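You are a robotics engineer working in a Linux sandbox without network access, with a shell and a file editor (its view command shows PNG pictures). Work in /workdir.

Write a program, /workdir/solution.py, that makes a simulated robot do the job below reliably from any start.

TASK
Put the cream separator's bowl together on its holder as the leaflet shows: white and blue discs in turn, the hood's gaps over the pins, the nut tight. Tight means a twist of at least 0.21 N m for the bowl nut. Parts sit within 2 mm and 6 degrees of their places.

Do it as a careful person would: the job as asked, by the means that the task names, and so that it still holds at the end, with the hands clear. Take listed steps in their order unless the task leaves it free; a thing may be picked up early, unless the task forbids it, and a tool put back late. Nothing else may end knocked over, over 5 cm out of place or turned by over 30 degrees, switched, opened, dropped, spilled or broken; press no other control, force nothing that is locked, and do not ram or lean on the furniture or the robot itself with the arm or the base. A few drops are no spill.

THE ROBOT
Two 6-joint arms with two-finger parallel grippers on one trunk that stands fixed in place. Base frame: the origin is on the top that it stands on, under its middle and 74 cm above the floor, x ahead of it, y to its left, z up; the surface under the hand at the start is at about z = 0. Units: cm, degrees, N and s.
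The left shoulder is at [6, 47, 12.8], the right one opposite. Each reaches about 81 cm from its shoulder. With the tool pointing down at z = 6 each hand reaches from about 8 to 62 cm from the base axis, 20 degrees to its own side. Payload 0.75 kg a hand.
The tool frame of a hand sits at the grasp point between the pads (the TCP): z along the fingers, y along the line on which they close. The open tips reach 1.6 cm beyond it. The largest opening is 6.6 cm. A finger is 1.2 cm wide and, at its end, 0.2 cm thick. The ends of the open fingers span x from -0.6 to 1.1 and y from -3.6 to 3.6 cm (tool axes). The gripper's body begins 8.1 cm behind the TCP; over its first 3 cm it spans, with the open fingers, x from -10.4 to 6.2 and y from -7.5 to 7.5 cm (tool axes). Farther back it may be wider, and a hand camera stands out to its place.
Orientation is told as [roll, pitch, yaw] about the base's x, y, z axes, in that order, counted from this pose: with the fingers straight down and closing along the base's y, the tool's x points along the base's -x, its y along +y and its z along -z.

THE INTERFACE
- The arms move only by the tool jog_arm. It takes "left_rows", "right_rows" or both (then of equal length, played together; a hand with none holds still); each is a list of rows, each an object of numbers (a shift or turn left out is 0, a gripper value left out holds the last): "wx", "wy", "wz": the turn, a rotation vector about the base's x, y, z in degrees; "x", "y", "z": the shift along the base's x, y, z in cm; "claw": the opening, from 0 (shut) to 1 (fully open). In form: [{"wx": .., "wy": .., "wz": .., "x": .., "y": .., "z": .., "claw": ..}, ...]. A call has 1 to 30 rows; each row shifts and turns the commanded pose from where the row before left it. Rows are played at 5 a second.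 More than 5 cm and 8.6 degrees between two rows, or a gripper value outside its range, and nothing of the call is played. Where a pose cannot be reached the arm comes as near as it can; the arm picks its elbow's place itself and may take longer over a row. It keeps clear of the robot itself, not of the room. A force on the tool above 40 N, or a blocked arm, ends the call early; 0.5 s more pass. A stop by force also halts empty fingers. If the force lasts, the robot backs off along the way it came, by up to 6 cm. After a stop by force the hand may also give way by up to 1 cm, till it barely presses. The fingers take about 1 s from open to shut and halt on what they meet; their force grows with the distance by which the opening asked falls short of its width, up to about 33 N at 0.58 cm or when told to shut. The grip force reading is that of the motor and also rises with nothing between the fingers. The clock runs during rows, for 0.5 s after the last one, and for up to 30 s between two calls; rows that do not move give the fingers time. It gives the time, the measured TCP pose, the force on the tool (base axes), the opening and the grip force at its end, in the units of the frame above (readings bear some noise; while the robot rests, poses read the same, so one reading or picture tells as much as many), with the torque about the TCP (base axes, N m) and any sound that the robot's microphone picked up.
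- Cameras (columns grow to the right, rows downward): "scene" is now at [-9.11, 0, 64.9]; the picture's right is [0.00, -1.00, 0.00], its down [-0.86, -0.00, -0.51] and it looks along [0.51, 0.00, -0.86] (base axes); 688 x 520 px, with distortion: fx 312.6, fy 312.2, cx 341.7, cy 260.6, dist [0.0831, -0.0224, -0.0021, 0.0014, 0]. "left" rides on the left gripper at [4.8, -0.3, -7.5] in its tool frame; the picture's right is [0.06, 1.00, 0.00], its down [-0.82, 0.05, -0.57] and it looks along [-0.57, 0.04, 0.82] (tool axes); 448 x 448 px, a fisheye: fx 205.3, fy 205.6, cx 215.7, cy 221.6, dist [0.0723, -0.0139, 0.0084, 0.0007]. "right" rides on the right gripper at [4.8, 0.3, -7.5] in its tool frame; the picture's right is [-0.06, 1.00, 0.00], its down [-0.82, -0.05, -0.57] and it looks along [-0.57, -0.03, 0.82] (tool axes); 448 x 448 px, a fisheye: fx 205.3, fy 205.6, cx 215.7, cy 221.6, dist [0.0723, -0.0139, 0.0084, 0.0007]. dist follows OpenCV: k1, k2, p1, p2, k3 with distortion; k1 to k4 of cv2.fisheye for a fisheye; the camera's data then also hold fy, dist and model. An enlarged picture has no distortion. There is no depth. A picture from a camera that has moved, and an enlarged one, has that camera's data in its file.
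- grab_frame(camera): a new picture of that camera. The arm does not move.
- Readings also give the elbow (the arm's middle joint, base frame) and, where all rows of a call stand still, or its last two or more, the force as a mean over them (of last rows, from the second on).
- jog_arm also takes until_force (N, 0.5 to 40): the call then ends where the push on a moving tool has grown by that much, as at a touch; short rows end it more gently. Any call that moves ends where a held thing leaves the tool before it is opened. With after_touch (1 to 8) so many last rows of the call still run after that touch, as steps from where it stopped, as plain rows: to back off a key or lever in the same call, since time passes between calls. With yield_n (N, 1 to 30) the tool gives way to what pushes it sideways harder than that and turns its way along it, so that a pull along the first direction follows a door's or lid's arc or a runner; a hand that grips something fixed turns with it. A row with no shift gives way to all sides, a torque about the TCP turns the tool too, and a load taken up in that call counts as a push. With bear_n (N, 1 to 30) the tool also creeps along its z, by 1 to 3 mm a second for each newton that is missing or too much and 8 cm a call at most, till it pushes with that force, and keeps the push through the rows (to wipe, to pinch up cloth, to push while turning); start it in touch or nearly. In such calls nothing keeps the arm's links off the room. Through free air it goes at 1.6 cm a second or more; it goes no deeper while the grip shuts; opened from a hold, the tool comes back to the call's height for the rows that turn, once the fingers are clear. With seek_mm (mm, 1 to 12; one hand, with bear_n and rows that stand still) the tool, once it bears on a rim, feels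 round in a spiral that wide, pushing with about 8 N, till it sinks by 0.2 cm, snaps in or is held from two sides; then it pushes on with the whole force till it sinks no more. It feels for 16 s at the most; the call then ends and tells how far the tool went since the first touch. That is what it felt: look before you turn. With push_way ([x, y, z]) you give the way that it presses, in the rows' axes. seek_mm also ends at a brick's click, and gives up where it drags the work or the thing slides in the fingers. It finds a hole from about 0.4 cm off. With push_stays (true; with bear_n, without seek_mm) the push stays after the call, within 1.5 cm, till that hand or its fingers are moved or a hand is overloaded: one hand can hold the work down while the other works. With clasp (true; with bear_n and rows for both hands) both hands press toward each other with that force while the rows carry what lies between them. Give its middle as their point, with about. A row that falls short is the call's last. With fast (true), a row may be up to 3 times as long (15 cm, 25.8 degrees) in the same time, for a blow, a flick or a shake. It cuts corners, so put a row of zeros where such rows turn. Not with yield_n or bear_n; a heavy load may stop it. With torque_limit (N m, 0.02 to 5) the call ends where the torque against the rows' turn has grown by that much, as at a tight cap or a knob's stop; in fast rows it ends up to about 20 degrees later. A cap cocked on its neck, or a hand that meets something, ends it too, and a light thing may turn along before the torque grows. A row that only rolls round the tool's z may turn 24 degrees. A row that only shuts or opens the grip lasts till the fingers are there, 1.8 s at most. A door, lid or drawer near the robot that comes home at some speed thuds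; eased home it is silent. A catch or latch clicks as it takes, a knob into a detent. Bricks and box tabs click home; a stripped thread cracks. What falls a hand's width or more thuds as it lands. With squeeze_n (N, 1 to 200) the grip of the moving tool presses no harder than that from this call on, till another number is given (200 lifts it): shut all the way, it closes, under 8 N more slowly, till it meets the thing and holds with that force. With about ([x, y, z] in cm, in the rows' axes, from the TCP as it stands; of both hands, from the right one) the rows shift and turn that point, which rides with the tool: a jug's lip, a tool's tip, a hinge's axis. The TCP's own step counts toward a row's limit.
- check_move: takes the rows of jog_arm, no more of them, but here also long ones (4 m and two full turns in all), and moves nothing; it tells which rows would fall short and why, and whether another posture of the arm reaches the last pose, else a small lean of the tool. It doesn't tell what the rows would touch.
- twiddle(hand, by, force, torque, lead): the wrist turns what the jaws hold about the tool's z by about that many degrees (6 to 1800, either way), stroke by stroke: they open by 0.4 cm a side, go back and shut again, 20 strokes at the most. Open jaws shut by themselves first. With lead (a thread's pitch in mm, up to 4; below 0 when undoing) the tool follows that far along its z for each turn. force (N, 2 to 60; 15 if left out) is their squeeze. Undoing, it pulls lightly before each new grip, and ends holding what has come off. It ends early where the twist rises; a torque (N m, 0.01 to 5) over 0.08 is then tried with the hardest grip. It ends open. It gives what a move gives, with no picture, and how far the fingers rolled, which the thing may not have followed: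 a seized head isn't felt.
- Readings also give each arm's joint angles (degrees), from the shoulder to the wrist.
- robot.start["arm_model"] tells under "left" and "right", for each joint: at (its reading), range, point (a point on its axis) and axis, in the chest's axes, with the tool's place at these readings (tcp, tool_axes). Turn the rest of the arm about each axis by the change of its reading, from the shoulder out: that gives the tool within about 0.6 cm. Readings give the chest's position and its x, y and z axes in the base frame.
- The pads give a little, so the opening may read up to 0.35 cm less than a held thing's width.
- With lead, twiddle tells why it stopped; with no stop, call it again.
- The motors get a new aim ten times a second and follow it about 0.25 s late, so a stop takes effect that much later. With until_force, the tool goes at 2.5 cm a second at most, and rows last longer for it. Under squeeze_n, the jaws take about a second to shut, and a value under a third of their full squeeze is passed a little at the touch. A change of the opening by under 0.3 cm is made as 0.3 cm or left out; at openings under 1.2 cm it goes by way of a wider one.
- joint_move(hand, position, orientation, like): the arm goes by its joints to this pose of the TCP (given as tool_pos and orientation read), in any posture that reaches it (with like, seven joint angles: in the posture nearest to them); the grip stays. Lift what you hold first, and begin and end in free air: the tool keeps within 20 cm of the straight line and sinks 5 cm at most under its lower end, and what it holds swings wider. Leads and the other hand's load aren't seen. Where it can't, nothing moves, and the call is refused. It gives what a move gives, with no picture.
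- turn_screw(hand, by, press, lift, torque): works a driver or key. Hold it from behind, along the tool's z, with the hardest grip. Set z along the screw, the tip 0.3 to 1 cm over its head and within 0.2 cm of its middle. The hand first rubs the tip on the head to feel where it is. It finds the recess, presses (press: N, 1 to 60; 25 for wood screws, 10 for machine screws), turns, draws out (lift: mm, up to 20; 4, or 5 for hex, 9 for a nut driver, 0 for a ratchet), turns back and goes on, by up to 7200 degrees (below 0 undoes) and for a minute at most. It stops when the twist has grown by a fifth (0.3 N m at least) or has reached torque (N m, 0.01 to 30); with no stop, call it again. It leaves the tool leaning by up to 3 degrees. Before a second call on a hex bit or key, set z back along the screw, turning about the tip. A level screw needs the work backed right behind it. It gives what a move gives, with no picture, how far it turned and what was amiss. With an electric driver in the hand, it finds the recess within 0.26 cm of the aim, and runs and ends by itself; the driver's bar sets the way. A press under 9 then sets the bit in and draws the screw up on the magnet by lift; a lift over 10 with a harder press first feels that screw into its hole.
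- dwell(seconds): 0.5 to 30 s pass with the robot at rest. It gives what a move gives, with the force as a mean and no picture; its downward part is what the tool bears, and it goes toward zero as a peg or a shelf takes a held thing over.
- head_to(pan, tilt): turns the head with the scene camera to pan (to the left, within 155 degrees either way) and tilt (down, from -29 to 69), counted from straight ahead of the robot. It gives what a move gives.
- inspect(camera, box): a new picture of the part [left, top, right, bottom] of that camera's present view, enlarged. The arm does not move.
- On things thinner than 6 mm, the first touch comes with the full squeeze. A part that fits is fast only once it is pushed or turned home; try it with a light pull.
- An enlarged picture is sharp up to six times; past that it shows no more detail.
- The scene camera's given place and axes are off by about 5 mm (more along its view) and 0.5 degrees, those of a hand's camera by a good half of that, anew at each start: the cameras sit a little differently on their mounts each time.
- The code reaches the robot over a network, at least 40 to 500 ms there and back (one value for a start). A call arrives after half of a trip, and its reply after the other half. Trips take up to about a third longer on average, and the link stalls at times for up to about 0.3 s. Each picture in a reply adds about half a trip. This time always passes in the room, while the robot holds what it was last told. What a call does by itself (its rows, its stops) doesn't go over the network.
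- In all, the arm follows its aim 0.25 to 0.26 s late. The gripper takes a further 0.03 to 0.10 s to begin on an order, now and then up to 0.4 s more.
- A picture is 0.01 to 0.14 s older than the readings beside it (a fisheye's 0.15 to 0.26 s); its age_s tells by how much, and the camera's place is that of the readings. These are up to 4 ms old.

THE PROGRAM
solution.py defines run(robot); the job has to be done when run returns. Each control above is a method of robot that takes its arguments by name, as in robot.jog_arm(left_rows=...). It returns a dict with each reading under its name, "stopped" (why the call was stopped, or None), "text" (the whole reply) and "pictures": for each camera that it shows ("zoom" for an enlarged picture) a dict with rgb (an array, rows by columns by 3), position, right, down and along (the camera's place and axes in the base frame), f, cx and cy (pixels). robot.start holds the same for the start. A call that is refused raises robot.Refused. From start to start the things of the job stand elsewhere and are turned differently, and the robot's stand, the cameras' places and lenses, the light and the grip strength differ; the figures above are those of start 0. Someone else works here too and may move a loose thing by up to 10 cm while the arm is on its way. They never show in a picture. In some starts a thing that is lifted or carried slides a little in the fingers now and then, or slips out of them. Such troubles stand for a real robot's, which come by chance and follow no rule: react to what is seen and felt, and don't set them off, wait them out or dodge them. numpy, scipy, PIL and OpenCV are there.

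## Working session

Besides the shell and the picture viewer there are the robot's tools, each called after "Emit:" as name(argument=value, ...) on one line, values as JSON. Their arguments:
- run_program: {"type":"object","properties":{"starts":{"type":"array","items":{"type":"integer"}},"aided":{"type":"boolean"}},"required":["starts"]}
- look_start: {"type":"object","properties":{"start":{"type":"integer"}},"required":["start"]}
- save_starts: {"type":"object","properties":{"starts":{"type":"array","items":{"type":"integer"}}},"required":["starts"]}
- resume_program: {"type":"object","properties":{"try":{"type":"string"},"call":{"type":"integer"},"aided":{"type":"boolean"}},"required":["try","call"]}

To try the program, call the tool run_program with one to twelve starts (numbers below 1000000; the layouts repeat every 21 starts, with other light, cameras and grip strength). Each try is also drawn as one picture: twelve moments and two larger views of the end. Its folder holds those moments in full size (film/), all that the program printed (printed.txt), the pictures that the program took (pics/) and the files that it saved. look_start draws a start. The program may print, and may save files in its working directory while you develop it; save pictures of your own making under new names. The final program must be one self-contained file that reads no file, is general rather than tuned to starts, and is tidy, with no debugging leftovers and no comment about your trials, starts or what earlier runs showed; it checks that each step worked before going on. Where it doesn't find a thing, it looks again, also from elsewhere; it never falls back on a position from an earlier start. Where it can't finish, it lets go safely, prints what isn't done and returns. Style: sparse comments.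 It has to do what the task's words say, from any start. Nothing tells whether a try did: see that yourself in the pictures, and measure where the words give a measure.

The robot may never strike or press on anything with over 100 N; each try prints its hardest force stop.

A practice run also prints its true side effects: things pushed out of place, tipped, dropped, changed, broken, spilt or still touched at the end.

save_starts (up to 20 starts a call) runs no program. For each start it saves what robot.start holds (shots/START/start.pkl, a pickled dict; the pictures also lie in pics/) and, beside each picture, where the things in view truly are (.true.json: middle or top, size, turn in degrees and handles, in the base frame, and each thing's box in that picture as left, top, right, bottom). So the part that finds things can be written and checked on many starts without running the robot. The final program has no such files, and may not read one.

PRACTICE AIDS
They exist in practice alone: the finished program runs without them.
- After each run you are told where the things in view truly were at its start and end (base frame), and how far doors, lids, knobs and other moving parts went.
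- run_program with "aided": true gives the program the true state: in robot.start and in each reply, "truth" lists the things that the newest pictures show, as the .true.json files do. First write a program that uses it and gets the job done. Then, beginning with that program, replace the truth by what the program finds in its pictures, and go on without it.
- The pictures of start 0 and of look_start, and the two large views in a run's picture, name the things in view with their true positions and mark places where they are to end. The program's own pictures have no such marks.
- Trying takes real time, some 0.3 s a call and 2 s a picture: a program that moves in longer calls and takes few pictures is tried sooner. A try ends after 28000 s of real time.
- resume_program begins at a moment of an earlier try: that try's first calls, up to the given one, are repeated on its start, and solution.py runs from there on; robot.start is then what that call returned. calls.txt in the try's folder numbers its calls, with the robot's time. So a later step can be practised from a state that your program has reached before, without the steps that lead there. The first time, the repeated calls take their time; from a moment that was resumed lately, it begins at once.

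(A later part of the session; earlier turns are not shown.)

```bash
cd /workdir; sed -n 1,340p src/f_job.py
```

```text
# --------------------------------------------------------------------- job

STEEP = 0.55
# How far the tool can lean to set a part down, and the tilt from which that part still comes to rest upright.
LEAN_RANGE, RIGHTING_TILT = (-65, 80), 63


def approach(T):
    """Where the hand comes to a part from: along its axis, or from above if it lies on its side."""
    return T[:3, 2] * np.sign(T[2, 2]) if abs(T[2, 2]) > STEEP else UP


def righting(in_hand):
    """The tool's lean that brings a held part most nearly upright, and the tilt that then remains."""
    needed = deg(np.arctan2(-in_hand[0, 2], -in_hand[2, 2]))
    lean = np.clip(needed, *LEAN_RANGE)
    return lean, needed - lean


def handy(in_hand):
    """Whether a part that is held like this can be put in the bowl."""
    return -25 < righting(in_hand)[0] < 47


class Grip:
    """How a part is held and set down.

    The pads meet it at a height on its axis, depth behind the tips, and show its width.
    Its foot is lined up at each of the stops, and let go at end over its seat if it lags by less than slack
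    there and at the height where it is threaded.
    Each of the tries is a turn about its grip, in the holder's axes, with which it is offered to the seat.
    """

    def __init__(self, height, depth, lean, opening, force, width, stops, end,
                 shut=0.0, slack=0.45, threaded=-9.0, tries=((0, 0, 0),)):
        self.height, self.depth, self.lean, self.opening, self.shut = height, depth, lean, opening, shut
        self.force, self.width, self.stops, self.end, self.slack = force, width, stops, end, slack
        self.threaded, self.tries = threaded, [(0, 0, 0), *tries]

    def pose(self, T, yaw, lean):
        R = swing(UP, approach(T)) @ heading(yaw, lean)
        return frame(R, apply(T, UP * self.height) - R @ (np.clip(lean / 60, 0, 0.24), 0, TIP - self.depth))

    def across(self):
        """The grip for the same part when it lies on its side."""
        return Grip(self.height + 0.55, 0.6, -15, self.opening, self.force, self.width, self.stops, self.end)


OFF_A_PEG = Grip(0.12, 0.5, 20, 6.6, 12, 5.9, [12.4, 7.9], 0.6, threaded=6.3)
OFF_THE_BENCH = Grip(0.12, 0.16, 0, 6.6, 12, 5.9, [12.4, 7.9], 0.5, threaded=6.3)
FEELING = [(0, 0, 0), (0, 1.5, 0), (0, -1.5, 0), (1.5, 0, 0), (-1.5, 0, 0), (0, 0, 6), (0, 0, -6)]
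GRIPS = {"base": Grip(5, 0.1, 15, 3.5, 200, 1.3, [3.2], -0.4, tries=FEELING),
         "ring": Grip(0.2, 0.18, 0, 4.4, 8, 5.4, [12.8, 4.9], 0.4, shut=6.0),
         "cone": Grip(3.6, 0.1, 20, 4.5, 15, 2.0, [12.4], 0.0),
         "white disc": OFF_A_PEG, "blue disc": OFF_A_PEG,
         "top disc": Grip(2.5, 0.1, 20, 5, 15, 2.77, [12.4], 0.3),
         "hood": Grip(6.15, 0.1, 20, 5.5, 200, 3.62, [12.4, 5.5], -0.5, slack=0.27, tries=FEELING),
         "nut": Grip(0.45, 0.1, 0, 4.8, 20, 2.97, [12.5], -0.5)}
# The height of each part's foot in the bowl; the nut's before it is turned.
SEATS = [1.4, 3.2, 3.5] + [3.6 + 0.34 * k for k in range(9)] + [6.7, 3.6, 11.65]
NUT_HOME = 10.8
KEYED = ("base", "hood")


class Job:
    def __init__(self, robot):
        self.arms = [Arm(robot, side) for side in ("left", "right")]
        self.room = Room(robot, self.arms)
        self.arm, self.taken, self.released = self.arms[0], None, None

    # Getting about.

    @staticmethod
    def home(arm, bearing=None):
        bearing = rad(20) * np.sign(arm.shoulder[1]) if bearing is None else bearing
        return frame(heading(bearing), (*(arm.shoulder[:2] + 24 * np.array([np.cos(bearing), np.sin(bearing)])), 24))

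    def nearest(self, p):
        """The arm that reaches a place from straight above with most ease."""
        return min(self.arms, key=lambda arm: arm.stretch(frame(DOWN, p)))

    def withdraw(self, arm):
        """Parks an arm before anything is known of the room: straight back first, then aside."""
        self.arm, back = arm, self.home(arm, arm.bearing(arm.T[:3, 3]))
        arm.follow(arm.arc(arm.T, back) + arm.arc(back, self.home(arm)))

    def park(self, arm):
        if arm.distance(self.home(arm)) > 5:
            arm.forget_error()
            arm.follow(self.room.route(arm, self.home(arm), anyhow=True))

    def travel(self, arm, T, opening=None):
        if arm is not self.arm:
            self.park(self.arm)
        self.arm, arm.wide = arm, opening or arm.wide
        arm.forget_error()
        arm.follow(self.room.route(arm, T), opening=opening)
        if arm.distance(T) > 4:
            raise Trouble(f"the {arm.side} arm fell short of its aim")

    def rise(self, arm):
        """Lifts the hand and its load straight up till they are clear of what they stood in."""
        balls, T = arm.balls(), arm.T
        low = (apply(T, balls[:, :3])[:, 2] - balls[:, 3]).min()
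        clear = SPINDLE_TOP + 0.8 if self.room.holder and self.room.off_axis(T[:3, 3]) < 8 else min(low + 4, 8)
        if clear > low + 0.3:
            arm.move(raised(T, clear - low))

    # Looking.

    def survey(self):
        room = self.room
        for pan in (0, 25, -25):
            if not (room.holder and room.machine and room.leaflet and len(room.boards) == 2):
                room.survey(pan)
        if room.holder is None:
            raise Trouble("the holder is not to be seen")
        room.ring_rest = [block(b.T, -2, 0, 4) for b in room.parts if b.shape is RING]

    def calibrate(self, arm):
        """Learns how far the arm's readings are off, from a look at the holder and the boards."""
        room = self.room
        for lean, height in ((20, 14), (12, 17), (28, 16)):
            self.travel(arm, frame(heading(arm.bearing(room.holder.p), lean), room.holder.p + UP * height))
            view, cover = arm.picture(), [arm.cover()]
            marks = [Body(HOLDER, room.holder.T, spread(0, 1, 0, 0))] + [b.copy() for b in room.boards]
            turns = grid(*[span(rad(8), rad(0.6))] * 2, span(rad(6), rad(2)), [0], [0], [0])
            shift_camera(view, marks, marks + cover, turns, 1.5)
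            fit(view, marks, spread(3, 3, 2, 2), cover, (8, 6, 5, 4))
            shift_camera(view, marks, marks + cover, shifts(1, 0.1, 0.4))
            fit(view, marks, spread(1.5, 1.5, 1, 1), cover)
            if all(b.support > 0.6 for b in marks if b.seen > 30) and marks[0].seen > 30:
                arm.learn_offsets(view.T @ view.hand)
                room.holder.T, room.boards = marks[0].T, marks[1:]
                return
            if marks[0].support > 0.7:
                room.boards = [b for b, mark in zip(room.boards, marks[1:]) if mark.support > 0.4 or mark.seen <= 30]
        raise Trouble(f"the {arm.side} hand's camera does not make out the holder")

    @staticmethod
    def follow_part(view, part, others, reach):
        """Fits a part that lies within reach of where it is thought to be; gives its likeness."""
        if reach > 1:
            shift_body(view, part, others, shifts(reach, reach / 16, 1.2, turn=20 * (abs(part.T[2, 2]) < STEEP)), 2.0)
        shift_body(view, part, others, shifts(min(reach, 0.8), 0.06, 0.4, 0.2))
        fit(view, [part], None, others)
        return likeness(view, part, others)

    @staticmethod
    def look_closer(arm, view, part, others, turn):
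        """Fits a part in an enlarged picture, trying turns of up to so many degrees either way."""
        view = arm.enlarged(view, apply(view.place(part), part.kind.bulk))
        fit(view, [part], None, others, (6, 4))
        turn_body(view, part, others, span(min(rad(turn), part.kind.period / 2), rad(1)))
        fit(view, [part], None, others, (4, 3, 2, 2))

    def sight(self, arm, part, reach):
        """Looks at a loose part from the hand, and around for it if it does not show well there."""
        room, view, before = self.room, arm.picture(), part.p.copy()
        others = [arm.cover()] + [b for b in room.parts + room.stack if b is not part and norm((b.p - part.p)[:2]) < 12]
        part.sigma = spread(2, 3, 0.6, 0.5)
        score, astray = self.follow_part(view, part, others, reach), reach > 1 and room.astray(part)
        if astray:
            refine(view, part, others, 10)
            score = likeness(view, part, others)
        if score < 0.55 or astray:
            for body in room.search([view], part.kind, 1, others[:1], part):
                if body.support > max(score + 0.02 + 0.02 * norm(body.p - before), 0.45):
                    part.T, score = body.T, body.support
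        if score < 0.55:
            room.fallen.add(part.kind)
        if score < 0.4:
            room.forget(part, before)
            raise Trouble(f"the {part.kind.name} is not where it was seen")
        part.sure = True
        if reach > 1 and part.kind.period:
            self.look_closer(arm, view, part, others, 90)

    def check_hold(self, arm, view, others, turn=0):
        """Finds how the held part sits in the fingers now."""
        held = arm.held
        held.support = 0.0
        if abs(arm.opening - held.grip.width) > 0.5:
            raise Trouble(f"the {held.kind.name} has left the fingers")
        others, slid = [arm.cover(), *others], held.copy()
        score = self.follow_part(view, held, others, 0.4)
        if score < 0.55:
            tool, T = view.T @ view.hand, view.place(slid)
            moves = grid(span(rad(20), rad(2)), span(1, 0.1), span(1, 0.1))
            turns, lever = moves[:, :1] * tool[:3, 1], T[:3, 3] - apply(tool, UP * TIP)
            steps = np.c_[turns, Rotation.from_rotvec(turns).apply(lever) - lever + moves[:, 1:] @ tool[:3, ::2].T]
            shift_body(view, slid, others, steps)
            better = self.follow_part(view, slid, others, 0.2)
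            if better > score:
                held.T, score = slid.T, better
        held.support = score
        if score < 0.3:
            raise Trouble(f"the {held.kind.name} does not show in the fingers")
        if turn and held.kind.period:
            self.look_closer(arm, view, held, others, turn)

    def watch(self, arm, part=None, turn=0):
        """Looks at the bowl and corrects the arm's pose and the held part's by it; gives the view and what is in it."""
        arm.forget_error()
        room, view, cover = self.room, arm.picture(), [b for b in (arm.cover(), arm.held, part) if b]
        for reach, needed in ((0.8, 0.52), (2, 0.4)):
            view.T, marks = arm.T @ arm.mount, [b.copy() for b in (room.holder, *room.stack)]
            planks = [Body(PLANK, b.T, spread(0, 1, 0.3, 0)) for b in room.boards]
            shift_camera(view, marks, marks + cover, shifts(reach, reach / 16, 0.4 * reach, 0.2 * reach), reach)
            fit(view, marks + planks, spread(0.4, 0.3, 0.15, 0.15), cover)
            if sum(b.seen * (b.support - needed) for b in marks) > 0:
                break
        else:
            raise Trouble("the bowl does not look as it should")
        arm.seen_at(view.T @ view.hand)
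        if arm.held:
            self.check_hold(arm, view, marks, turn)
        return view, marks + cover

    def locate(self, kind):
        """A loose part of this kind; looks again, and from elsewhere, till one is surely seen."""
        room = self.room
        sweep = [(arm, bearing, radius) for radius in (26, 44) for bearing in (-25, 20, 65) for arm in self.arms]

        def effort(part):
            off, across = room.off_axis(part.p), (part.p - room.holder.p)[1] * self.arm.shoulder[1] < 0
            return norm(part.p - self.arm.shoulder) + 2 * off + 50 * len(part.tried) + 99 * across - 300 * (off < 8)
        for place in (0, 25, -25, *sweep, None):
            parts = [b for b in room.parts if b.kind is kind and (b.sure or place is None)]
            if parts:
                return min(parts, key=effort)
            if place:
                room.fallen.add(kind)
            if isinstance(place, int):
                self.park(self.arm)
                room.survey(place)
            elif place:
                arm, bearing = place[0], rad(place[1]) * -np.sign(place[0].shoulder[1])
                p = arm.shoulder[:2] + place[2] * np.array([np.cos(bearing), np.sin(bearing)])
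                T = frame(heading(bearing, -10), (*p, 19))
                free = abs(p[1]) < 62 and clearance(room.blocks(), [T], arm.balls()).min() > 3
                if free and self.within_reach(arm, [T]):
                    self.travel(arm, T, FULL_OPENING)
                    room.find_parts([arm.picture()], kind, [arm.cover()])
        raise Trouble(f"no {kind.name} is to be seen")

    # Taking a part.

    def goal(self, kind, in_hand, z, yaw):
        """The tool's pose that has a part upright over the holder, with the hand turned about to yaw."""
        seat = upright((*self.room.holder.p[:2], z), yaw_of((self.room.stack or [self.room.holder])[0].T))
        turn = wrap(yaw - yaw_of((seat @ inv(in_hand))[:3, :3] @ DOWN))
        return seat @ upright((0, 0, 0), np.pi * round(turn / np.pi) if kind.name in KEYED else turn) @ inv(in_hand)

    def grip_for(self, part):
        grip = GRIPS[part.kind.name]
        if part.T[2, 2] <= STEEP:
            return OFF_A_PEG if part.T[2, 2] < -STEEP else grip.across()
        return OFF_THE_BENCH if part.shape is DISC and self.room.astray(part) else grip

    def over(self, part, G, less=0.0):
        """The pose over a part from which the open fingers come down to G."""
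        grip, floor = self.grip_for(part), SPINDLE_TOP + 1 if self.room.off_axis(part.p) < 6 else 5.6
        height = max(part.kind.height + 1.5, 3.5, floor - part.p[2]) - grip.height + grip.depth
        return frame(G[:3, :3], G[:3, 3] + approach(part.T) * ((height if part.T[2, 2] > STEEP else 4.5) - less))

    def choose_grip(self, part, habit):
        """The arm, yaw and lean that take a part with room to spare and can set it down, too."""
        room, grip, kind = self.room, self.grip_for(part), part.kind
        yaws = yaw_of(part.T) + rad(np.arange(30, 390, 60)) if kind.shape is NUT else rad(np.arange(0, 360, 10))
        leans = [lean for lean in range(grip.lean - 30, 21 if kind.shape is RING else 41, 10) if lean >= -15]
        standing, choices, poses, costs = part.T[2, 2] > STEEP, [], [], []
        if not standing:
            leans = range(-45, 46, 15)
        elif kind.shape not in (RING, NUT):
            leans += [-35, 52, 62]
        if abs(part.T[2, 2]) <= STEEP:
            yaws = np.arctan2(part.T[1, 2], part.T[0, 2]) + np.array([0, np.pi])

        def alike(a, b):
            return a[0] is b[0] and abs(wrap(a[1] - b[1])) < rad(25) and abs(a[2] - b[2]) <= 10
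        for arm, yaw, lean in itertools.product(self.arms, yaws, leans):
            G = grip.pose(part.T, yaw, lean)
            way = self.over(part, G), self.over(part, G, 1.5), G
            cost, in_hand = max(arm.strain(way[0]), arm.strain(G)) + 0.3 * (arm is not self.arm), inv(G) @ part.T
            if cost < 500:
                if standing:
                    goal = self.goal(kind, in_hand, grip.stops[0] + 1, arm.bearing(room.holder.p))
                    cost += ((lean - grip.lean) / 8) ** 2 + (min(arm.strain(goal), 80) if handy(in_hand) else 20)
                else:
                    cost += (lean / 30) ** 2 + (righting(in_hand)[1] / 12) ** 2
                cost += 2 * sum(alike((arm, yaw, lean), choice) for choice in part.tried)
                choices.append((arm, yaw, lean))
                poses.append(way)
                costs.append(cost + habit * min(arm.distance(way[0]), 6))
        if choices:
            balls = hand_balls(grip.opening)
            free = clearance(room.blocks(part), np.concatenate(poses), balls).reshape(len(poses), 3, -1).min(1)
            costs += 6 * np.maximum(np.minimum(balls[:, 3], 2) - free, 0).max(1) ** 2 + 500 * (free.min(1) < -1)
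        for _ in range(80):
            if not choices or costs.min() > 500:
                break
            best = costs.argmin()
            if choices[best][0] is not self.arm:
                self.park(self.arm)
            if self.within_reach(choices[best][0], poses[best]):
                return choices[best]
            costs += [1.5 * alike(choice, choices[best]) for choice in choices]
            costs[best] = np.inf
        room.forget(part, part.p)
        raise Trouble(f"the {kind.name} lies out of reach")

    def within_reach(self, arm, way):
        inward = unit((arm.shoulder - way[-1][:3, 3]) * (1, 1, 0))
        try:
            return arm.reaches([*self.room.route(arm, way[0]), *way, nudged(way[-1], np.r_[0, 0, 0, 0.5 * inward])])
        except Trouble:
            return False

    def pick(self, part):
        kind, in_bowl = part.kind, self.room.off_axis(part.p) < 5
        for look in range(6):
            arm, yaw, lean = self.choose_grip(part, 0.3 * look ** 2)
            part.tried.append((arm, yaw, lean))
            grip = self.grip_for(part)
            ready = self.over(part, grip.pose(part.T, yaw, lean))
            if look and arm.distance(ready) < 2:
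                break
            self.travel(arm, ready, grip.opening)
            self.sight(arm, part, 2.5)
            part.tried.pop()
        else:
            raise Trouble(f"the hand does not come to rest over the {kind.name}")
        arm.settle(self.over(part, grip.pose(part.T, yaw, lean), 0.5), 0.12)
        arm.move(grip.pose(part.T, yaw, lean))
        self.sight(arm, part, 0.8)
        G = grip.pose(part.T, yaw, lean)
        if arm.distance(G) < 1.6:
```

```bash
cd /workdir; sed -n 340,660p src/f_job.py
```

```text
        if arm.distance(G) < 1.6:
            arm.settle(G, 0.1, 3)
        if arm.distance(G) > 0.6:
            raise Trouble(f"the fingers do not come round the {kind.name}")
        arm.claw(grip.shut, grip.force)
        if abs(arm.opening - grip.width) > 0.45:
            if in_bowl:
                self.room.parts.remove(part)
                self.released = part
            raise Trouble(f"the fingers missed the {kind.name}")
        self.room.parts.remove(part)
        arm.held = Body(kind.shape, inv(arm.T) @ part.T, np.r_[rad([3, 5, 3]), 0.25, 0.2, 0.25], kind, True)
        arm.held.grip, self.taken = grip, part
        outward = (part.p - arm.shoulder) * (1, 1, 0)
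        under_foot = kind.radius + FOOT_RADIUS + 1 - norm(outward)
        if under_foot > 0 and not self.room.on_peg(part):
            arm.move(nudged(arm.T, np.r_[0, 0, 0, (under_foot + 0.5) * unit(outward) + 0.2 * UP]), 0.5, free=False)
        arm.move(self.over(part, arm.T) if in_bowl else raised(arm.T, 4))
        self.check_hold(arm, arm.picture(), [], 20)

    # Putting it on.

    def aim(self, arm, z, offer):
        held, holder = arm.held, self.room.holder
        T = self.goal(held.kind, held.T, z, yaw_of(arm.T[:3, :3] @ DOWN))
        if arm.strain(T) > 500:
            raise Trouble(f"the {held.kind.name} has slid too far in the fingers")
        pivot = raised(holder.T, z + held.grip.height)
        return pivot @ frame(rot(rad(offer))) @ inv(pivot) @ T

    def align(self, arm, z, within, offer=(0, 0, 0)):
        for look in range(5):
            self.watch(arm, turn=12 if look == 0 else 0)
            T = self.aim(arm, z, offer)
            if norm(gap(T, arm.T) * (4, 4, 4, 1, 1, 0.3)) < 1.3 * within:
                return
            arm.settle(T, within, height=0.3)
        if arm.distance(T) > 0.4:
            raise Trouble(f"the {arm.held.kind.name} does not come over the bowl's middle")

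    def lower(self, arm, z, offer=(0, 0, 0)):
        """Lowers the held part toward a height; gives the height that its foot is then seen at."""
        T = self.aim(arm, z, offer)
        arm.move(T, np.clip(arm.distance(T) / 5, 0.4, 1.5), free=False)
        self.watch(arm)
        return (arm.T @ arm.held.T)[2, 3]

    def put_on(self, arm):
        room, kind, grip = self.room, arm.held.kind, arm.held.grip
        seat, last = SEATS[len(room.stack)], grip.stops[-1]
        above = self.goal(kind, arm.held.T, grip.stops[0] + 1, arm.bearing(room.holder.p))
        if arm.strain(above) > 500 or not handy(arm.held.T) or self.taken.T[2, 2] <= STEEP:
            self.set_down(arm)
            raise Trouble(f"the {kind.name} needs another grip")
        self.travel(arm, above)
        for stop in grip.stops[:-1]:
            self.align(arm, stop, 0.2 if kind.shape in (RING, DISC) else 0.1)
            if self.lower(arm, last) > last + 0.8:
                raise Trouble(f"the {kind.name} sticks on the way down")
        heights = [z for z in (grip.threaded, seat + grip.end) if z >= seat + grip.end]
        for offer, slack in zip(grip.tries, grip.slack + np.linspace(0, 0.28, len(grip.tries))):
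            self.align(arm, last, 0.07, offer)
            if all(self.lower(arm, z, offer) < max(z, seat) + slack for z in heights):
                return self.let_go(arm)
            arm.move(self.aim(arm, last, offer), free=False)
        raise Trouble(f"the {kind.name} does not go down to its seat")

    def let_go(self, arm):
        held = arm.held
        self.released = Body(held.shape, arm.T @ held.T, kind=held.kind)
        self.open_up(arm, held.shape is DISC and held.support < 0.55)

    def open_up(self, arm, sideways=False):
        """Opens the hand and lifts it; sideways first where a disc may hang between the fingers."""
        arm.held = None
        arm.relax()
        arm.claw(arm.wide)
        if sideways:
            arm.move(raised(arm.T, 0.8), free=False)
            arm.move(nudged(arm.T, np.r_[0, 0, 0, 2.2 * unit(arm.T[:3, 0] * (1, 1, 0))]), free=False)
        self.rise(arm)

    def free_spot(self, arm):
        """The tool's pose that has the held part just over a free spot, upright if it can be, or else on its head."""
        room, balls, (lean, tilt) = self.room, arm.balls(), righting(arm.held.T)
        lean = lean if abs(tilt) < RIGHTING_TILT else wrap(lean + tilt + 180, 360)
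        height = 0.4 - (balls[:, :3] @ heading(0, lean)[2] - balls[:, 3]).min()
        spots = grid(np.arange(8, 50, 3), span(42, 3), rad(np.arange(0, 360, 30)))
        poses = [frame(heading(yaw, lean), (x, y, height)) for x, y, yaw in spots]
        poses = [G for G in poses
                 if 24 < norm(G[:3, 3] - arm.shoulder) < 52 and arm.stretch(G) > 24 and arm.strain(G) < 20]
        free = clearance(room.blocks()[1:] + room.ring_rest, poses, balls).min(1)
        costs = [arm.strain(G) + 0.05 * room.off_axis(G[:3, 3]) for G in poses] + np.maximum(5 - free, 0) ** 2
        for best in np.argsort(costs)[:40]:
            if free[best] > 0.5 and self.within_reach(arm, [raised(poses[best], 4), poses[best]]):
                return poses[best], abs(tilt) < RIGHTING_TILT
        raise Trouble(f"there is no room to set the {arm.held.kind.name} down")

    def set_down(self, arm):
        """Sets the held part down on a free spot, from where it can be taken with a better grip."""
        part, (G, stands) = self.taken, self.free_spot(arm)
        self.travel(arm, raised(G, 4))
        arm.settle(raised(G, 3), 0.1)
        arm.move(G, 0.8, free=False)
        T = G @ arm.held.T
        p = apply(T, part.kind.middle) * (1, 1, 0)
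        part.T = upright(p, yaw_of(T)) if stands else frame(DOWN, p + UP * part.kind.height)
        self.room.fallen.add(part.kind)
        self.room.parts.append(part)
        self.open_up(arm)

    @staticmethod
    def see_ring(arm, view, ring, others):
        """Finds a ring that lies round the spindle, and places it as if the base stood right in the holder's middle."""
        holder, base, cover = others
        view, base.sigma = arm.enlarged(view, apply(ring.T, ring.kind.bulk)), spread(0, 1, 0.15, 0)
        fit(view, [holder, base], spread(0.2, 0.2, 0.12, 0.2), [cover], (10, 8, 6, 4, 3, 2))
        shift_ring(view, ring, others, shifts(2.4, 0.1))
        shift_ring(view, ring, others, shifts(0.12, 0.02))
        ring.support = likeness(view, ring, others)
        ring.T[:2, 3] += (holder.p - base.p)[:2]

    def ease_ring(self, ring):
        """Spreads the fingers inside a ring that rides on the base's step, and so pushes it off into its seat."""
        middle, grip = self.room.holder.p, GRIPS["ring"]
        arm, way = self.nearest(middle), unit((middle - ring.p) * (1, 1, 0))
        R = heading(arm.bearing(middle) + wrap(np.arctan2(way[0], -way[1]) - arm.bearing(middle), np.pi))
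        G = frame(R, middle + UP * STEP_TOP - R @ (0.25, 0, TIP))
        self.travel(arm, raised(G, 10), 3)
        arm.settle(raised(G, 9.5), 0.2)
        arm.move(raised(G, 1.5))
        self.watch(arm, ring)
        arm.settle(raised(G, 1.2), 0.1, height=0.3)
        arm.claw(2.2)
        arm.move(raised(G, -0.15), 0.4, free=False)
        G[2, 3] = arm.T[2, 3] + 0.06
        arm.move(G, free=False)
        arm.claw(grip.width)
        arm.move(frame(R, G[:3, 3] + 0.25 * way), free=False)
        arm.claw(grip.opening)
        self.rise(arm)

    def ease_disc(self, arm, seat, aside):
        """Pushes a disc that hangs on the cone's neck down with the tips of the half open fingers."""
        R = arm.T[:3, :3]
        G = frame(R, seat + 2 * UP - R @ (0.25 + aside, 0, TIP))
        arm.claw(3.2)
        arm.settle(raised(G, SPINDLE_TOP - seat[2] - 1.2), 0.1, height=0.3)
        arm.play(arm.commands_for(arm.line(arm.T, G, 0.8))[0], until_force=18)
        self.open_up(arm)

    def seated(self, arm, view, part, others, eased):
        """Fits a part that ought to be in its seat; tells whether it is."""
        if part.shape is RING:
            self.see_ring(arm, view, part, others)
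            return part.support > 0.3 and self.room.off_axis(part.p) < 0.14 + 0.017 * eased
        height = part.p[2]
        fit(view, [part], None, others, (3, 2, 2, 1.5))
        shown = likeness(view, part, others) > (0.69 - 0.07 * eased if part.shape is DISC else 0.48)
        if shown and part.kind.period:
            self.look_closer(arm, view, part, others, 30 if part.shape is NUT else 10)
            shown = part.support > 0.5
        part.support = likeness(view, part, others)
        return shown and part.p[2] < height + 0.5 and self.room.off_axis(part.p) < 0.4 and tilt_of(part.T) < 5

    def check_seat(self, arm, eased=0):
        """Takes the part that left the fingers into the bowl if it is seen in its seat, or else looks where it lies."""
        room, kind, yaw = self.room, self.released.kind, yaw_of(self.released.T)
        seat = np.r_[room.holder.p[:2], SEATS[len(room.stack)]]
        if room.off_axis(self.released.p) < 5:
            part = Body(kind.shape, upright(seat, yaw), spread(1.5, 3, 0.15, 0.15), kind)
            view, others = self.watch(arm, part)
            others.remove(part)
            if self.seated(arm, view, part, others, eased):
                part.T, part.sigma = upright(seat, yaw_of(part.T)), spread(0.2, 0.5, 0.03, 0.02)
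                room.stack.append(part)
                self.released = None
                return
            if kind.shape is RING and part.support > 0.2 and eased < 6:
                self.ease_ring(part)
                return self.check_seat(self.arm, eased + 1)
            if "disc" in kind.name and eased < 3:
                self.ease_disc(arm, seat, (0, 1.1, -1.1)[eased])
                return self.check_seat(arm, eased + 1)
            for height in np.arange(seat[2] + 0.6, SPINDLE_TOP + 0.5, 1.2):
                body = Body(kind.shape, upright(np.r_[seat[:2], height], yaw), spread(4, 3, 0.4, 0.5), kind)
                self.follow_part(view, body, others, 0.8)
                refine(view, body, others, 10)
                body.support = likeness(view, body, others)
                part = max(part, body, key=lambda b: b.support)
            if part.support > 0.45:
                part.sure, part.tried = True, []
                room.parts.append(part)
        self.released = None
        if room.missing(kind):
            room.fallen.add(kind)
            self.park(arm)
            room.survey()
        raise Trouble(f"the {kind.name} is not in its seat")

    def recover(self):
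        """Gets the hand clear after a step that went wrong."""
        arm = self.arm
        if not arm.held:
            return self.open_up(arm)
        arm.relax()
        try:
            self.check_hold(arm, arm.picture(), [])
        except Trouble:
            return self.let_go(arm)
        self.rise(arm)

    def attempt(self, step, *arguments):
        for failures in range(12):
            try:
                if failures:
                    self.recover()
                if failures in (4, 8) and self.arm.held:
                    self.set_down(self.arm)
                return step(*arguments)
            except (Trouble, self.room.robot.Refused) as trouble:
                print(f"Setback: {trouble}")
                last = trouble
        raise last

    def add(self, kind):
        if not self.released:
            if not self.arm.held:
                self.pick(self.locate(kind))
            self.put_on(self.arm)
        self.check_seat(self.arm)

    # The nut.

    def see_nut(self, arm, nut, turn):
        nut.sigma = spread(0.5, 4, 0.2, 0.2)
        view, others = self.watch(arm, nut)
        if self.follow_part(view, nut, others, 0.4) < 0.35:
            raise Trouble("the nut does not show on the spindle")
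        if turn:
            self.look_closer(arm, view, nut, others, turn)

    def take_nut(self, arm, nut, force):
        """Brings the open fingers square to the nut's flats, and shuts them."""
        grip = GRIPS["nut"]
        for look in range(4):
            self.see_nut(arm, nut, 30 if look == 0 else 0)
            yaw = yaw_of(arm.T[:3, :3] @ DOWN)
            G = grip.pose(upright(nut.p), yaw + wrap(yaw_of(nut.T) + np.pi / 2 - yaw, np.pi / 3), 0)
            if arm.distance(G) < 0.13:
                break
            if arm.T[2, 3] > G[2, 3] + 1.5:
                arm.settle(raised(G, 1.4), 0.15)
            arm.settle(G, 0.07, 3)
        arm.relax()
        arm.claw(0, force)
        if abs(arm.opening - grip.width) > 0.3:
            raise Trouble("the fingers missed the nut's flats")

    def tighten(self, nut):
        """Runs the nut down stroke by stroke, and pulls it tight with a margin over the wrist's friction."""
        grip, frictions, snug = GRIPS["nut"], [0.1], False
        arm = self.nearest(nut.p)
        yaw = arm.bearing(nut.p) + rad(120)
        yaw += wrap(yaw_of(nut.T) + np.pi / 2 - yaw, np.pi / 3)
        self.travel(arm, self.over(nut, grip.pose(nut.T, yaw, 0)), FULL_OPENING)
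        for _ in range(16):
            self.take_nut(arm, nut, 200 if snug else 15)
            start, tight = deg(arm.twist(arm.T)), False
            if snug:
                twists = []
                while len(twists) < 20 and not tight and arm.opening < grip.width + 0.2:
                    arm.roll(3, 1)
                    twists.append(arm.reply[arm.side + "_wrist_torque"][2] - np.median(frictions))
                    tight = twists[-1] > 0.45 or sum(twist > 0.3 for twist in twists) > 3
                snug = arm.opening > grip.width + 0.2
            else:
                snug = not arm.roll(start + 160, torque_limit=0.1)
                frictions += [] if snug else [abs(arm.reply[arm.side + "_wrist_torque"][2])]
            end = deg(arm.twist(arm.T))
            arm.relax()
            arm.claw(FULL_OPENING)
            nut.T = upright((*self.room.holder.p[:2], max(NUT_HOME, nut.p[2] - 0.15 * (start - end) / 360)),
                            yaw_of(nut.T) - rad(start - end))
            if tight:
                break
            arm.roll(-60 * np.floor(((30 if snug else 150) - end) / 60))
        else:
            raise Trouble("the nut does not come tight")
        self.rise(arm)
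        if nut.p[2] > NUT_HOME + 0.3:
            raise Trouble("the nut is tight but not down on the hood")

    def assemble(self):
        for arm in self.arms[::-1]:
            self.attempt(self.withdraw, arm)
        self.attempt(self.survey)
        for arm in self.arms[::-1]:
            self.attempt(self.calibrate, arm)
        for name in ORDER:
            self.attempt(self.add, KINDS[name])
        self.attempt(self.tighten, self.room.stack.pop())

    def stand_back(self):
        """Leaves nothing in the fingers and the hands clear."""
        if self.arm.held:
            self.set_down(self.arm)
        self.park(self.arm)


def run(robot):
    job = Job(robot)
    try:
        job.assemble()
    except Exception as trouble:
        print(f"Not done: {', '.join(ORDER[len(job.room.stack):])} ({trouble})")
    try:
        job.attempt(job.stand_back)
    except Exception as trouble:
        print(f"The hands are not clear: {trouble}")
```

```bash
cd /workdir; ls runs/026_start229; cat runs/026_start229/printed.txt; wc -l runs/026_start229/calls.txt; ls runs/026_start229/pics | wc -l; head -5 runs/026_start229/calls.txt | cut -c1-400; cat runs/026_start221/printed.txt; cat runs/026_start20/printed.txt; cat devlog.py mk.sh
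```

```text
calls.txt
film
film.png
pics
printed.txt
solution.py
Setback: the fingers missed the ring
Setback: the fingers missed the ring
Setback: the right arm was stopped: stopped in row 6 (right hand): the force on the tool passed its limit at 42 N (the readings are from after the stop); the commanded pose is now the measured one
Setback: the fingers do not come round the ring
Setback: the fingers missed the ring
Setback: the blue disc does not go down to its seat
Setback: the blue disc does not go down to its seat
Setback: the blue disc does not go down to its seat
Setback: the blue disc does not go down to its seat
Setback: the fingers do not come round the blue disc
Setback: the fingers do not come round the blue disc
Setback: the fingers do not come round the blue disc
Setback: the fingers do not come round the blue disc
Setback: the fingers do not come round the blue disc
Setback: the fingers do not come round the blue disc
Setback: the fingers do not come round the blue disc
Setback: the fingers do not come round the blue disc
Setback: the fingers do not come round the blue disc
Setback: the fingers do not come round the blue disc
Setback: the fingers do not come round the blue disc
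Setback: the fingers do not come round the blue disc
Setback: the fingers do not come round the blue disc
Setback: the fingers do not come round the blue disc
Setback: the fingers do not come round the blue disc
Not done: blue disc, white disc, top disc, hood, nut (the fingers do not come round the blue disc)
773 runs/026_start229/calls.txt
424
1 3.3 s jog_arm
2 9.8 s jog_arm
3 10.9 s head_to
4 11.0 s grab_frame
5 11.1 s inspect
Setback: the fingers do not come round the nut
Setback: the nut lies out of reach
Setback: the nut lies out of reach
Setback: the nut lies out of reach
Setback: the nut lies out of reach
Setback: the nut lies out of reach
Setback: the nut is not where it was seen
Setback: the nut lies out of reach
Setback: no nut is to be seen
Setback: no nut is to be seen
Setback: no nut is to be seen
Setback: no nut is to be seen
Not done: nut (no nut is to be seen)
Setback: the ring is not where it was seen
Setback: the ring lies out of reach
Setback: the ring is not where it was seen
Setback: the ring lies out of reach
Setback: the ring is not where it was seen
Setback: the ring is not where it was seen
Setback: the ring is not where it was seen


# ---- development only
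import pickle,time,sys,os,traceback
cv2.setNumThreads(1)
LOG=[]; TXT=[]; LASTL=[]
np.set_printoptions(precision=2,suppress=True,linewidth=170)
OUT=open('log.pkl','wb')
def log(tag,**k):
    pickle.dump(dict(tag=tag,**k),OUT)
    if tag=='fit': LOG.append(dict(tag=tag,**k))
def load(path):
    f=open(path,'rb'); L=[]
    while f.peek(1): L.append(pickle.load(f))
    return L
def say(*a): TXT.append(f'{SPY.n} {SPY.t:.0f}s '+' '.join(map(str,a)))
_print=print
def print(*a): say('PRINT',*a); _print(SPY.n,*a)
def pack(r):
    return dict(r,pictures={k:dict(p,rgb=cv2.imencode('.png',p['rgb'])[1]) for k,p in (r.get('pictures') or {}).items()})
def unpack(r):
    return dict(r,pictures={k:dict(p,rgb=cv2.imdecode(p['rgb'],1)) for k,p in r['pictures'].items()})
class Spy:
    def __init__(s,robot,replay=None):
        s.robot=robot; s.start=robot.start; s.Refused=robot.Refused; s.old=[]
        if replay:
            L=load(f'/workdir/runs/{replay[0]}/log.pkl'); s.start=unpack(L[0]['r']); s.old=[l for l in L if l['tag']=='call' and l['n']<=replay[1]]
        s.truth=s.start.get('truth'); s.n=0; s.t=0; log('start',r=pack(s.start))
    def __getattr__(s,name):
        f=getattr(s.robot,name)
        def g(**k):
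            if s.n<len(s.old):
                assert s.old[s.n]['name']==name,(s.n,name); r=unpack(s.old[s.n]['r'])
            else: r=f(**k)
            s.n+=1; s.t=r.get('t',s.t)
            if r.get('pictures'):
                s.truth=r.get('truth')
                for p in r['pictures'].values(): p['n']=s.n
            if name=='check_move' and 'short' in r['text']: say('CHECK',r['text'][:260])
            if name=='jog_arm':
                extra=[l for l in r['text'].split('\n') if not any(l.startswith(w) for w in ('t:','left_','right_','chest','head pan','left joints','right joints'))]
                if extra: say('TEXT',extra)
            log('call',name=name,k=k,r=pack(r),n=s.n); return r
        return g
_vinit=View.__init__
def vinit(s,p): _vinit(s,p); s.n=p.get('n',0)
View.__init__=vinit
def label(b): return b.kind.name if b.kind else 'holder' if b.shape is HOLDER else 'leaflet' if b.shape is LEAFLET else 'board' if len(b.shape.solids)==6 else '?'
_fit=fit
def fit(view,bodies,*a,**k):
    r=_fit(view,bodies,*a,**k)
    log('fit',n=view.n,cam=view.T.copy(),hand=view.hand,bodies=[(label(b),b.T.copy(),b.held,b.support,b.seen) for b in bodies]); return r
TN={'base':('bowl base',5.3),'cone':('distributor cone',2.85),'hood':('bowl hood',3.6),'nut':('bowl nut',.65),'ring':('sealing ring',.2),'white disc':('white disc',1),'blue disc':('blue disc',1),'top disc':('red top disc',1.7)}
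def tell(b,T):
    name,h=TN[b.kind.name]; c=apply(T,UP*h); txt=f'{b.kind.name} s{b.support:.2f} L{getattr(b,"L",0):.2f} {T[:3,3]} y{deg(yaw_of(T)):.0f} t{tilt_of(T):.1f}'
    ts=[t for t in SPY.truth or [] if t['name']==name]
    if ts:
        t=min(ts,key=lambda t:norm(c-t['centre'])); txt+=f" true {t['centre']} err {c-t['centre']} y{t['yaw']:.0f} t{t['tilt']}"
    return txt
_like=likeness
def likeness(v,b,o=()):
    b.L=_like(v,b,o); LASTL.append(b.L); return b.L
def around(cls,name,after):
    f=getattr(cls,name)
    def g(s,*a,**k):
        r=None
        try: r=f(s,*a,**k); return r
        finally:
            try: after(s,r,*a,**k)
            except Exception as e: say('logerr',name,repr(e))
    setattr(cls,name,g)
def _watch(s,r,arm,part=None,turn=0):
    f=[l for l in LOG[-40:] if l['tag']=='fit' and l['bodies'][0][0]=='holder'][-1]; seen=sum(b[4] for b in f['bodies']); g=gap(arm.T,arm.forward(arm.q+arm.offset)[0])
    say(f'watch#{f["n"]} seen {seen} sup {sum(b[4]*b[3] for b in f["bodies"])/max(seen,1):.2f} jump {deg(norm(g[:3])):.1f} {g[3:]}',*(['| held',tell(arm.held,arm.T@arm.held.T)] if arm.held else []))
around(Job,'watch',_watch)
around(Job,'sight',lambda s,r,arm,part,reach: say('sight',reach,tell(part,part.T)))
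around(Job,'see_nut',lambda s,r,arm,nut,turn: say('nut',tell(nut,nut.T)))
around(Job,'within_reach',lambda s,r,arm,way: r or say('unreachable',arm.side,round(deg(arm.twist(way[-1]))),np.round(arm.wrist_angles(way[-1])),way[-1][:3,3]))
around(Job,'choose_grip',lambda s,r,part,habit: say('grip',part.kind.name,r and f'{r[0].side} twist {deg(wrap(r[1]-r[0].bearing(part.p))):.0f} lean {r[2]}'))
around(Job,'pick',lambda s,r,part: say('picked',s.arm.opening,s.arm.held and (tell(s.arm.held,s.arm.T@s.arm.held.T),s.arm.held.p)))
around(Job,'calibrate',lambda s,r,arm: say('calibrated',arm.side,arm.offset,[(b[0],round(float(b[3]),2),int(b[4])) for b in [l for l in LOG if l['tag']=='fit'][-1]['bodies']],round(deg(yaw_of(s.room.holder.T)),1)))
around(Job,'lower',lambda s,r,arm,z,turn=0: say(f'lowered to {z:.2f} {turn}:',r and round(r,2),arm.reply[arm.side+'_wrist_force']))
around(Room,'survey',lambda s,r,pan=0: say('survey',pan,s.holder.p,*[f'{b.kind.name} {b.support:.2f} {b.p.round(1)} t{tilt_of(b.T):.0f}' for b in s.parts if 'disc' not in b.kind.name or not b.sure or s.astray(b)],len(s.parts)))
around(Arm,'claw',lambda s,r,o,f=None: say('claw',o,s.opening,s.reply[s.side+'_finger_force']))
around(Arm,'roll',lambda s,r,a,*b,**k: say(f'roll {a:.0f} twist {deg(s.twist(s.T)):.0f}',s.opening,s.reply[s.side+'_wrist_force'],s.reply[s.side+'_wrist_torque']))
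def _rs(s,r,arm,view,part,others,play):
    tr={t['name']:np.array(t['centre']) for t in SPY.truth or []}
    if part.shape is RING: say('ring seated',r,(part.p-s.room.holder.p)[:2],f'L {part.support:.2f}',*(['true',(tr['sealing ring']-tr['bowl base'])[:2],tr['sealing ring'][2]] if 'sealing ring' in tr and 'bowl base' in tr else []))
    else: say('seated',r,tell(part,part.T),'sup',[l for l in LOG if l['tag']=='fit'][-1]['bodies'][0][3])
around(Job,'seated',_rs)
around(Job,'ease_ring',lambda s,r,ring: say('eased ring',s.arm.side))
around(Job,'set_down',lambda s,r,arm: say('put back',s.taken.p,round(tilt_of(s.taken.T))))
around(Job,'free_spot',lambda s,r,arm: say('spot',r and (r[0][:3,3],round(deg(arm.twist(r[0]))),np.round(arm.wrist_angles(r[0])),r[1],np.round(righting(arm.held.T)))))
_run=run
def run(robot):
    global SPY
    SPY=Spy(robot,globals().get('REPLAY')); t0=time.process_time()
    try: _run(SPY)
    except Exception: print(traceback.format_exc()[-700:])
    finally:
        OUT.close(); open('log.txt','w').write('\n'.join(TXT)+'\n'); _print(f'end: {SPY.n} calls {SPY.t:.0f}s cpu {time.process_time()-t0:.0f}')
around(Job,'ease_disc',lambda s,r,arm,seat,aside: say('eased disc',aside))
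#!/bin/sh
cd /workdir
if [ "$1" = final ]; then cat src/[a-z]_*.py > solution.py; else cat src/[a-z]_*.py devlog.py > solution.py; fi
if [ -n "$2" ]; then echo "REPLAY=('$1',$2)" >> solution.py; fi
python3 -m py_compile solution.py && wc -l solution.py
```

View /workdir/runs/026_start229/film.png

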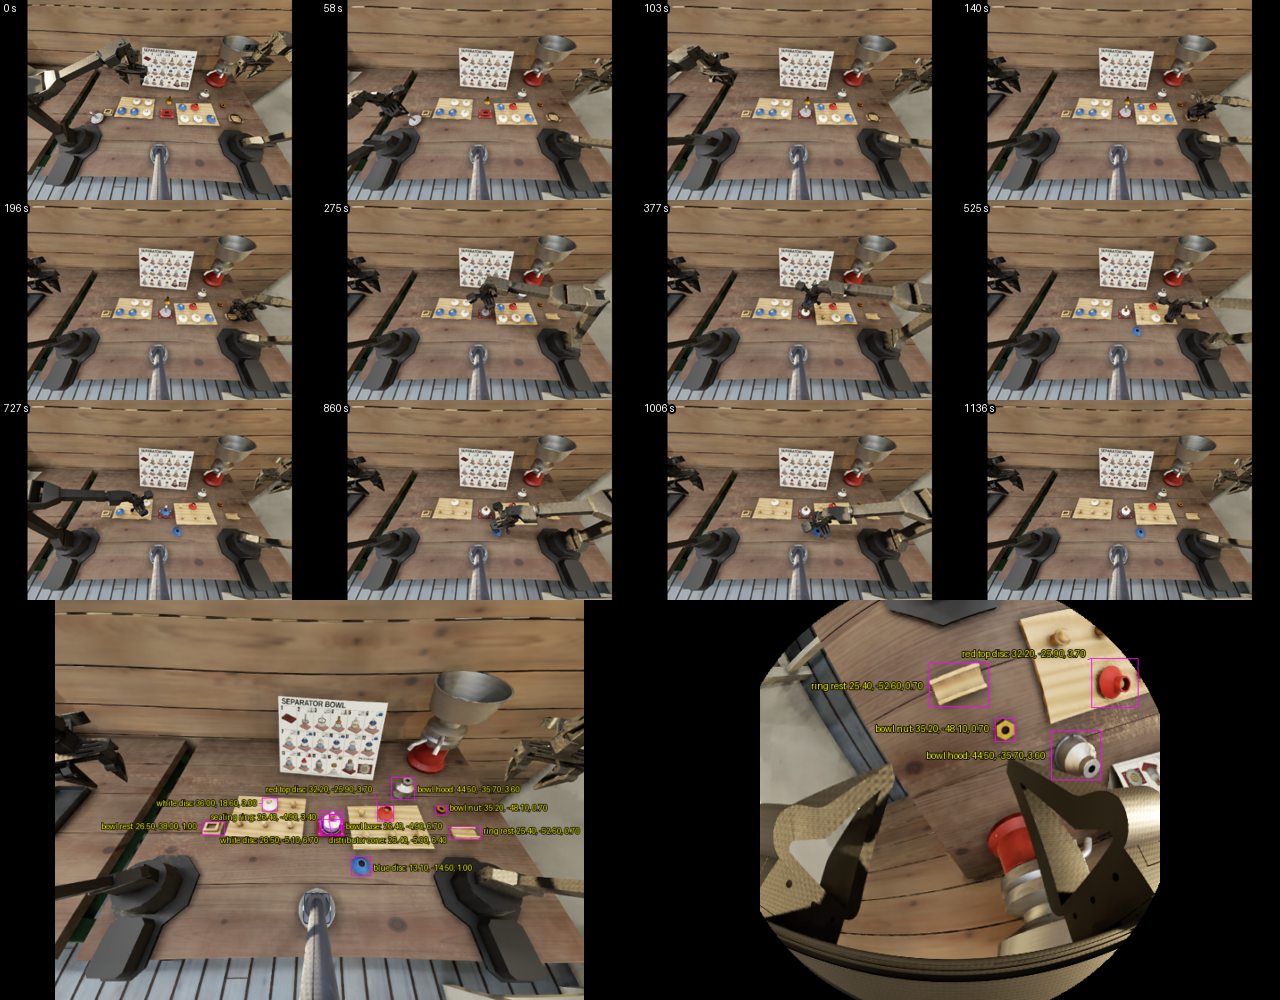

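Emit:
save_starts(starts=[229,221,20,228,211,214,216,218,222,224,213,220])

```text
shots/229: start.pkl, pics/000_scene.true.json, pics/000_right.true.json, pics/000_left.true.json
shots/221: start.pkl, pics/000_scene.true.json, pics/000_right.true.json, pics/000_left.true.json
shots/20: start.pkl, pics/000_scene.true.json, pics/000_right.true.json, pics/000_left.true.json
shots/228: start.pkl, pics/000_scene.true.json, pics/000_right.true.json, pics/000_left.true.json
shots/211: start.pkl, pics/000_scene.true.json, pics/000_right.true.json, pics/000_left.true.json
shots/214: start.pkl, pics/000_scene.true.json, pics/000_right.true.json, pics/000_left.true.json
shots/216: start.pkl, pics/000_scene.true.json, pics/000_right.true.json, pics/000_left.true.json
shots/218: start.pkl, pics/000_scene.true.json, pics/000_right.true.json, pics/000_left.true.json
shots/222: start.pkl, pics/000_scene.true.json, pics/000_right.true.json, pics/000_left.true.json
shots/224: start.pkl, pics/000_scene.true.json, pics/000_right.true.json, pics/000_left.true.json
shots/213: start.pkl, pics/000_scene.true.json, pics/000_right.true.json, pics/000_left.true.json
shots/220: start.pkl, pics/000_scene.true.json, pics/000_right.true.json, pics/000_left.true.json
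```

```bash
cd /workdir; ls; ls shots | tr '\n' ' '; ls runs/026_start229/pics | head -30; cat runs/026_start229/pics/$(ls runs/026_start229/pics | grep right.*json | head -1)
```

```text
__pycache__
armdata.pkl
boards.pkl
brass.pkl
bw.pkl
bw.py
bw1.py
bw2.pkl
bw2.py
bw3.py
bw4.py
bw5.py
bw6.py
bw7.py
bw8.pkl
bw8.py
bw9.py
bwE.npy
bw_collect.py
bw_collect2.py
bw_old.pkl
cal.pkl
col.pkl
dev.py
devlog.py
e1.py
e2.py
e3.py
e4.py
e5.py
ed.py
exp2.py
explib.py
fake.py
fault2.py
faults.py
final_026.py
fing.py
fing2.py
hy.py
kin.py
kin2.py
lay.py
low.pkl
lv.py
m1.py
m2.py
m3.py
mk.sh
mont.py
o1.txt
o2.txt
pics
replay.py
ridge.pkl
ridge0.pkl
ridge1.pkl
rooms.pkl
rp.py
rp2.py
runs
sc.py
sh.py
sh.sh
shape.py
sheet.py
shots
solution.py
src
src_014
src_016
src_017
src_018
src_019
src_020
src_021
src_022
src_025
src_026
st1.py
start0
t1.py
t10.py
t11.py
t12.py
t13.py
t14.py
t15.py
t16.py
t17.py
t18.py
t18b.py
t19.py
t2.py
t20.py
t21.py
t22.py
t23.py
t24.py
t25.py
t26.py
t27.py
t28.py
t29.py
t3.py
t30.py
t31.py
t32.py
t33.py
t34.py
t35.py
t36.py
t37.py
t38.py
t39.py
t4.py
t40.py
t41.py
t42.py
t43.py
t44.py
t45.py
t46.py
t47.py
t48.py
t49.py
t5.py
t50.py
t51.py
t52.py
t6.py
t60.py
t61.py
t62.py
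t63.py
t64.py
t65.py
t7.py
t8.py
t9.py
tt.py
vis0.py
x3.py
x4.py
x5.py
x6.py
x7.py
0 1 10 11 12 13 14 15 16 17 18 19 2 20 211 213 214 216 218 220 221 222 224 228 229 3 4 5 6 7 8 9 000_left.json
000_left.png
000_right.json
000_right.png
000_scene.json
000_scene.png
005_scene.json
005_scene.png
006_zoom.json
006_zoom.png
007_zoom.json
007_zoom.png
008_zoom.json
008_zoom.png
009_zoom.json
009_zoom.png
010_zoom.json
010_zoom.png
011_zoom.json
011_zoom.png
012_zoom.json
012_zoom.png
016_right.json
016_right.png
018_right.json
018_right.png
025_left.json
025_left.png
030_left.json
030_left.png
{"position": [34.92, -46.98, 33.61], "right": [0.0604, 0.9982, -0.0008], "down": [0.8283, -0.0497, 0.5582], "along": [0.5571, -0.0344, -0.8297], "f": 205.3, "cx": 215.7, "cy": 221.6, "fy": 205.6, "dist": [0.0723, -0.0139, 0.0084, 0.0007], "model": "fisheye", "age_s": 0.215}
```

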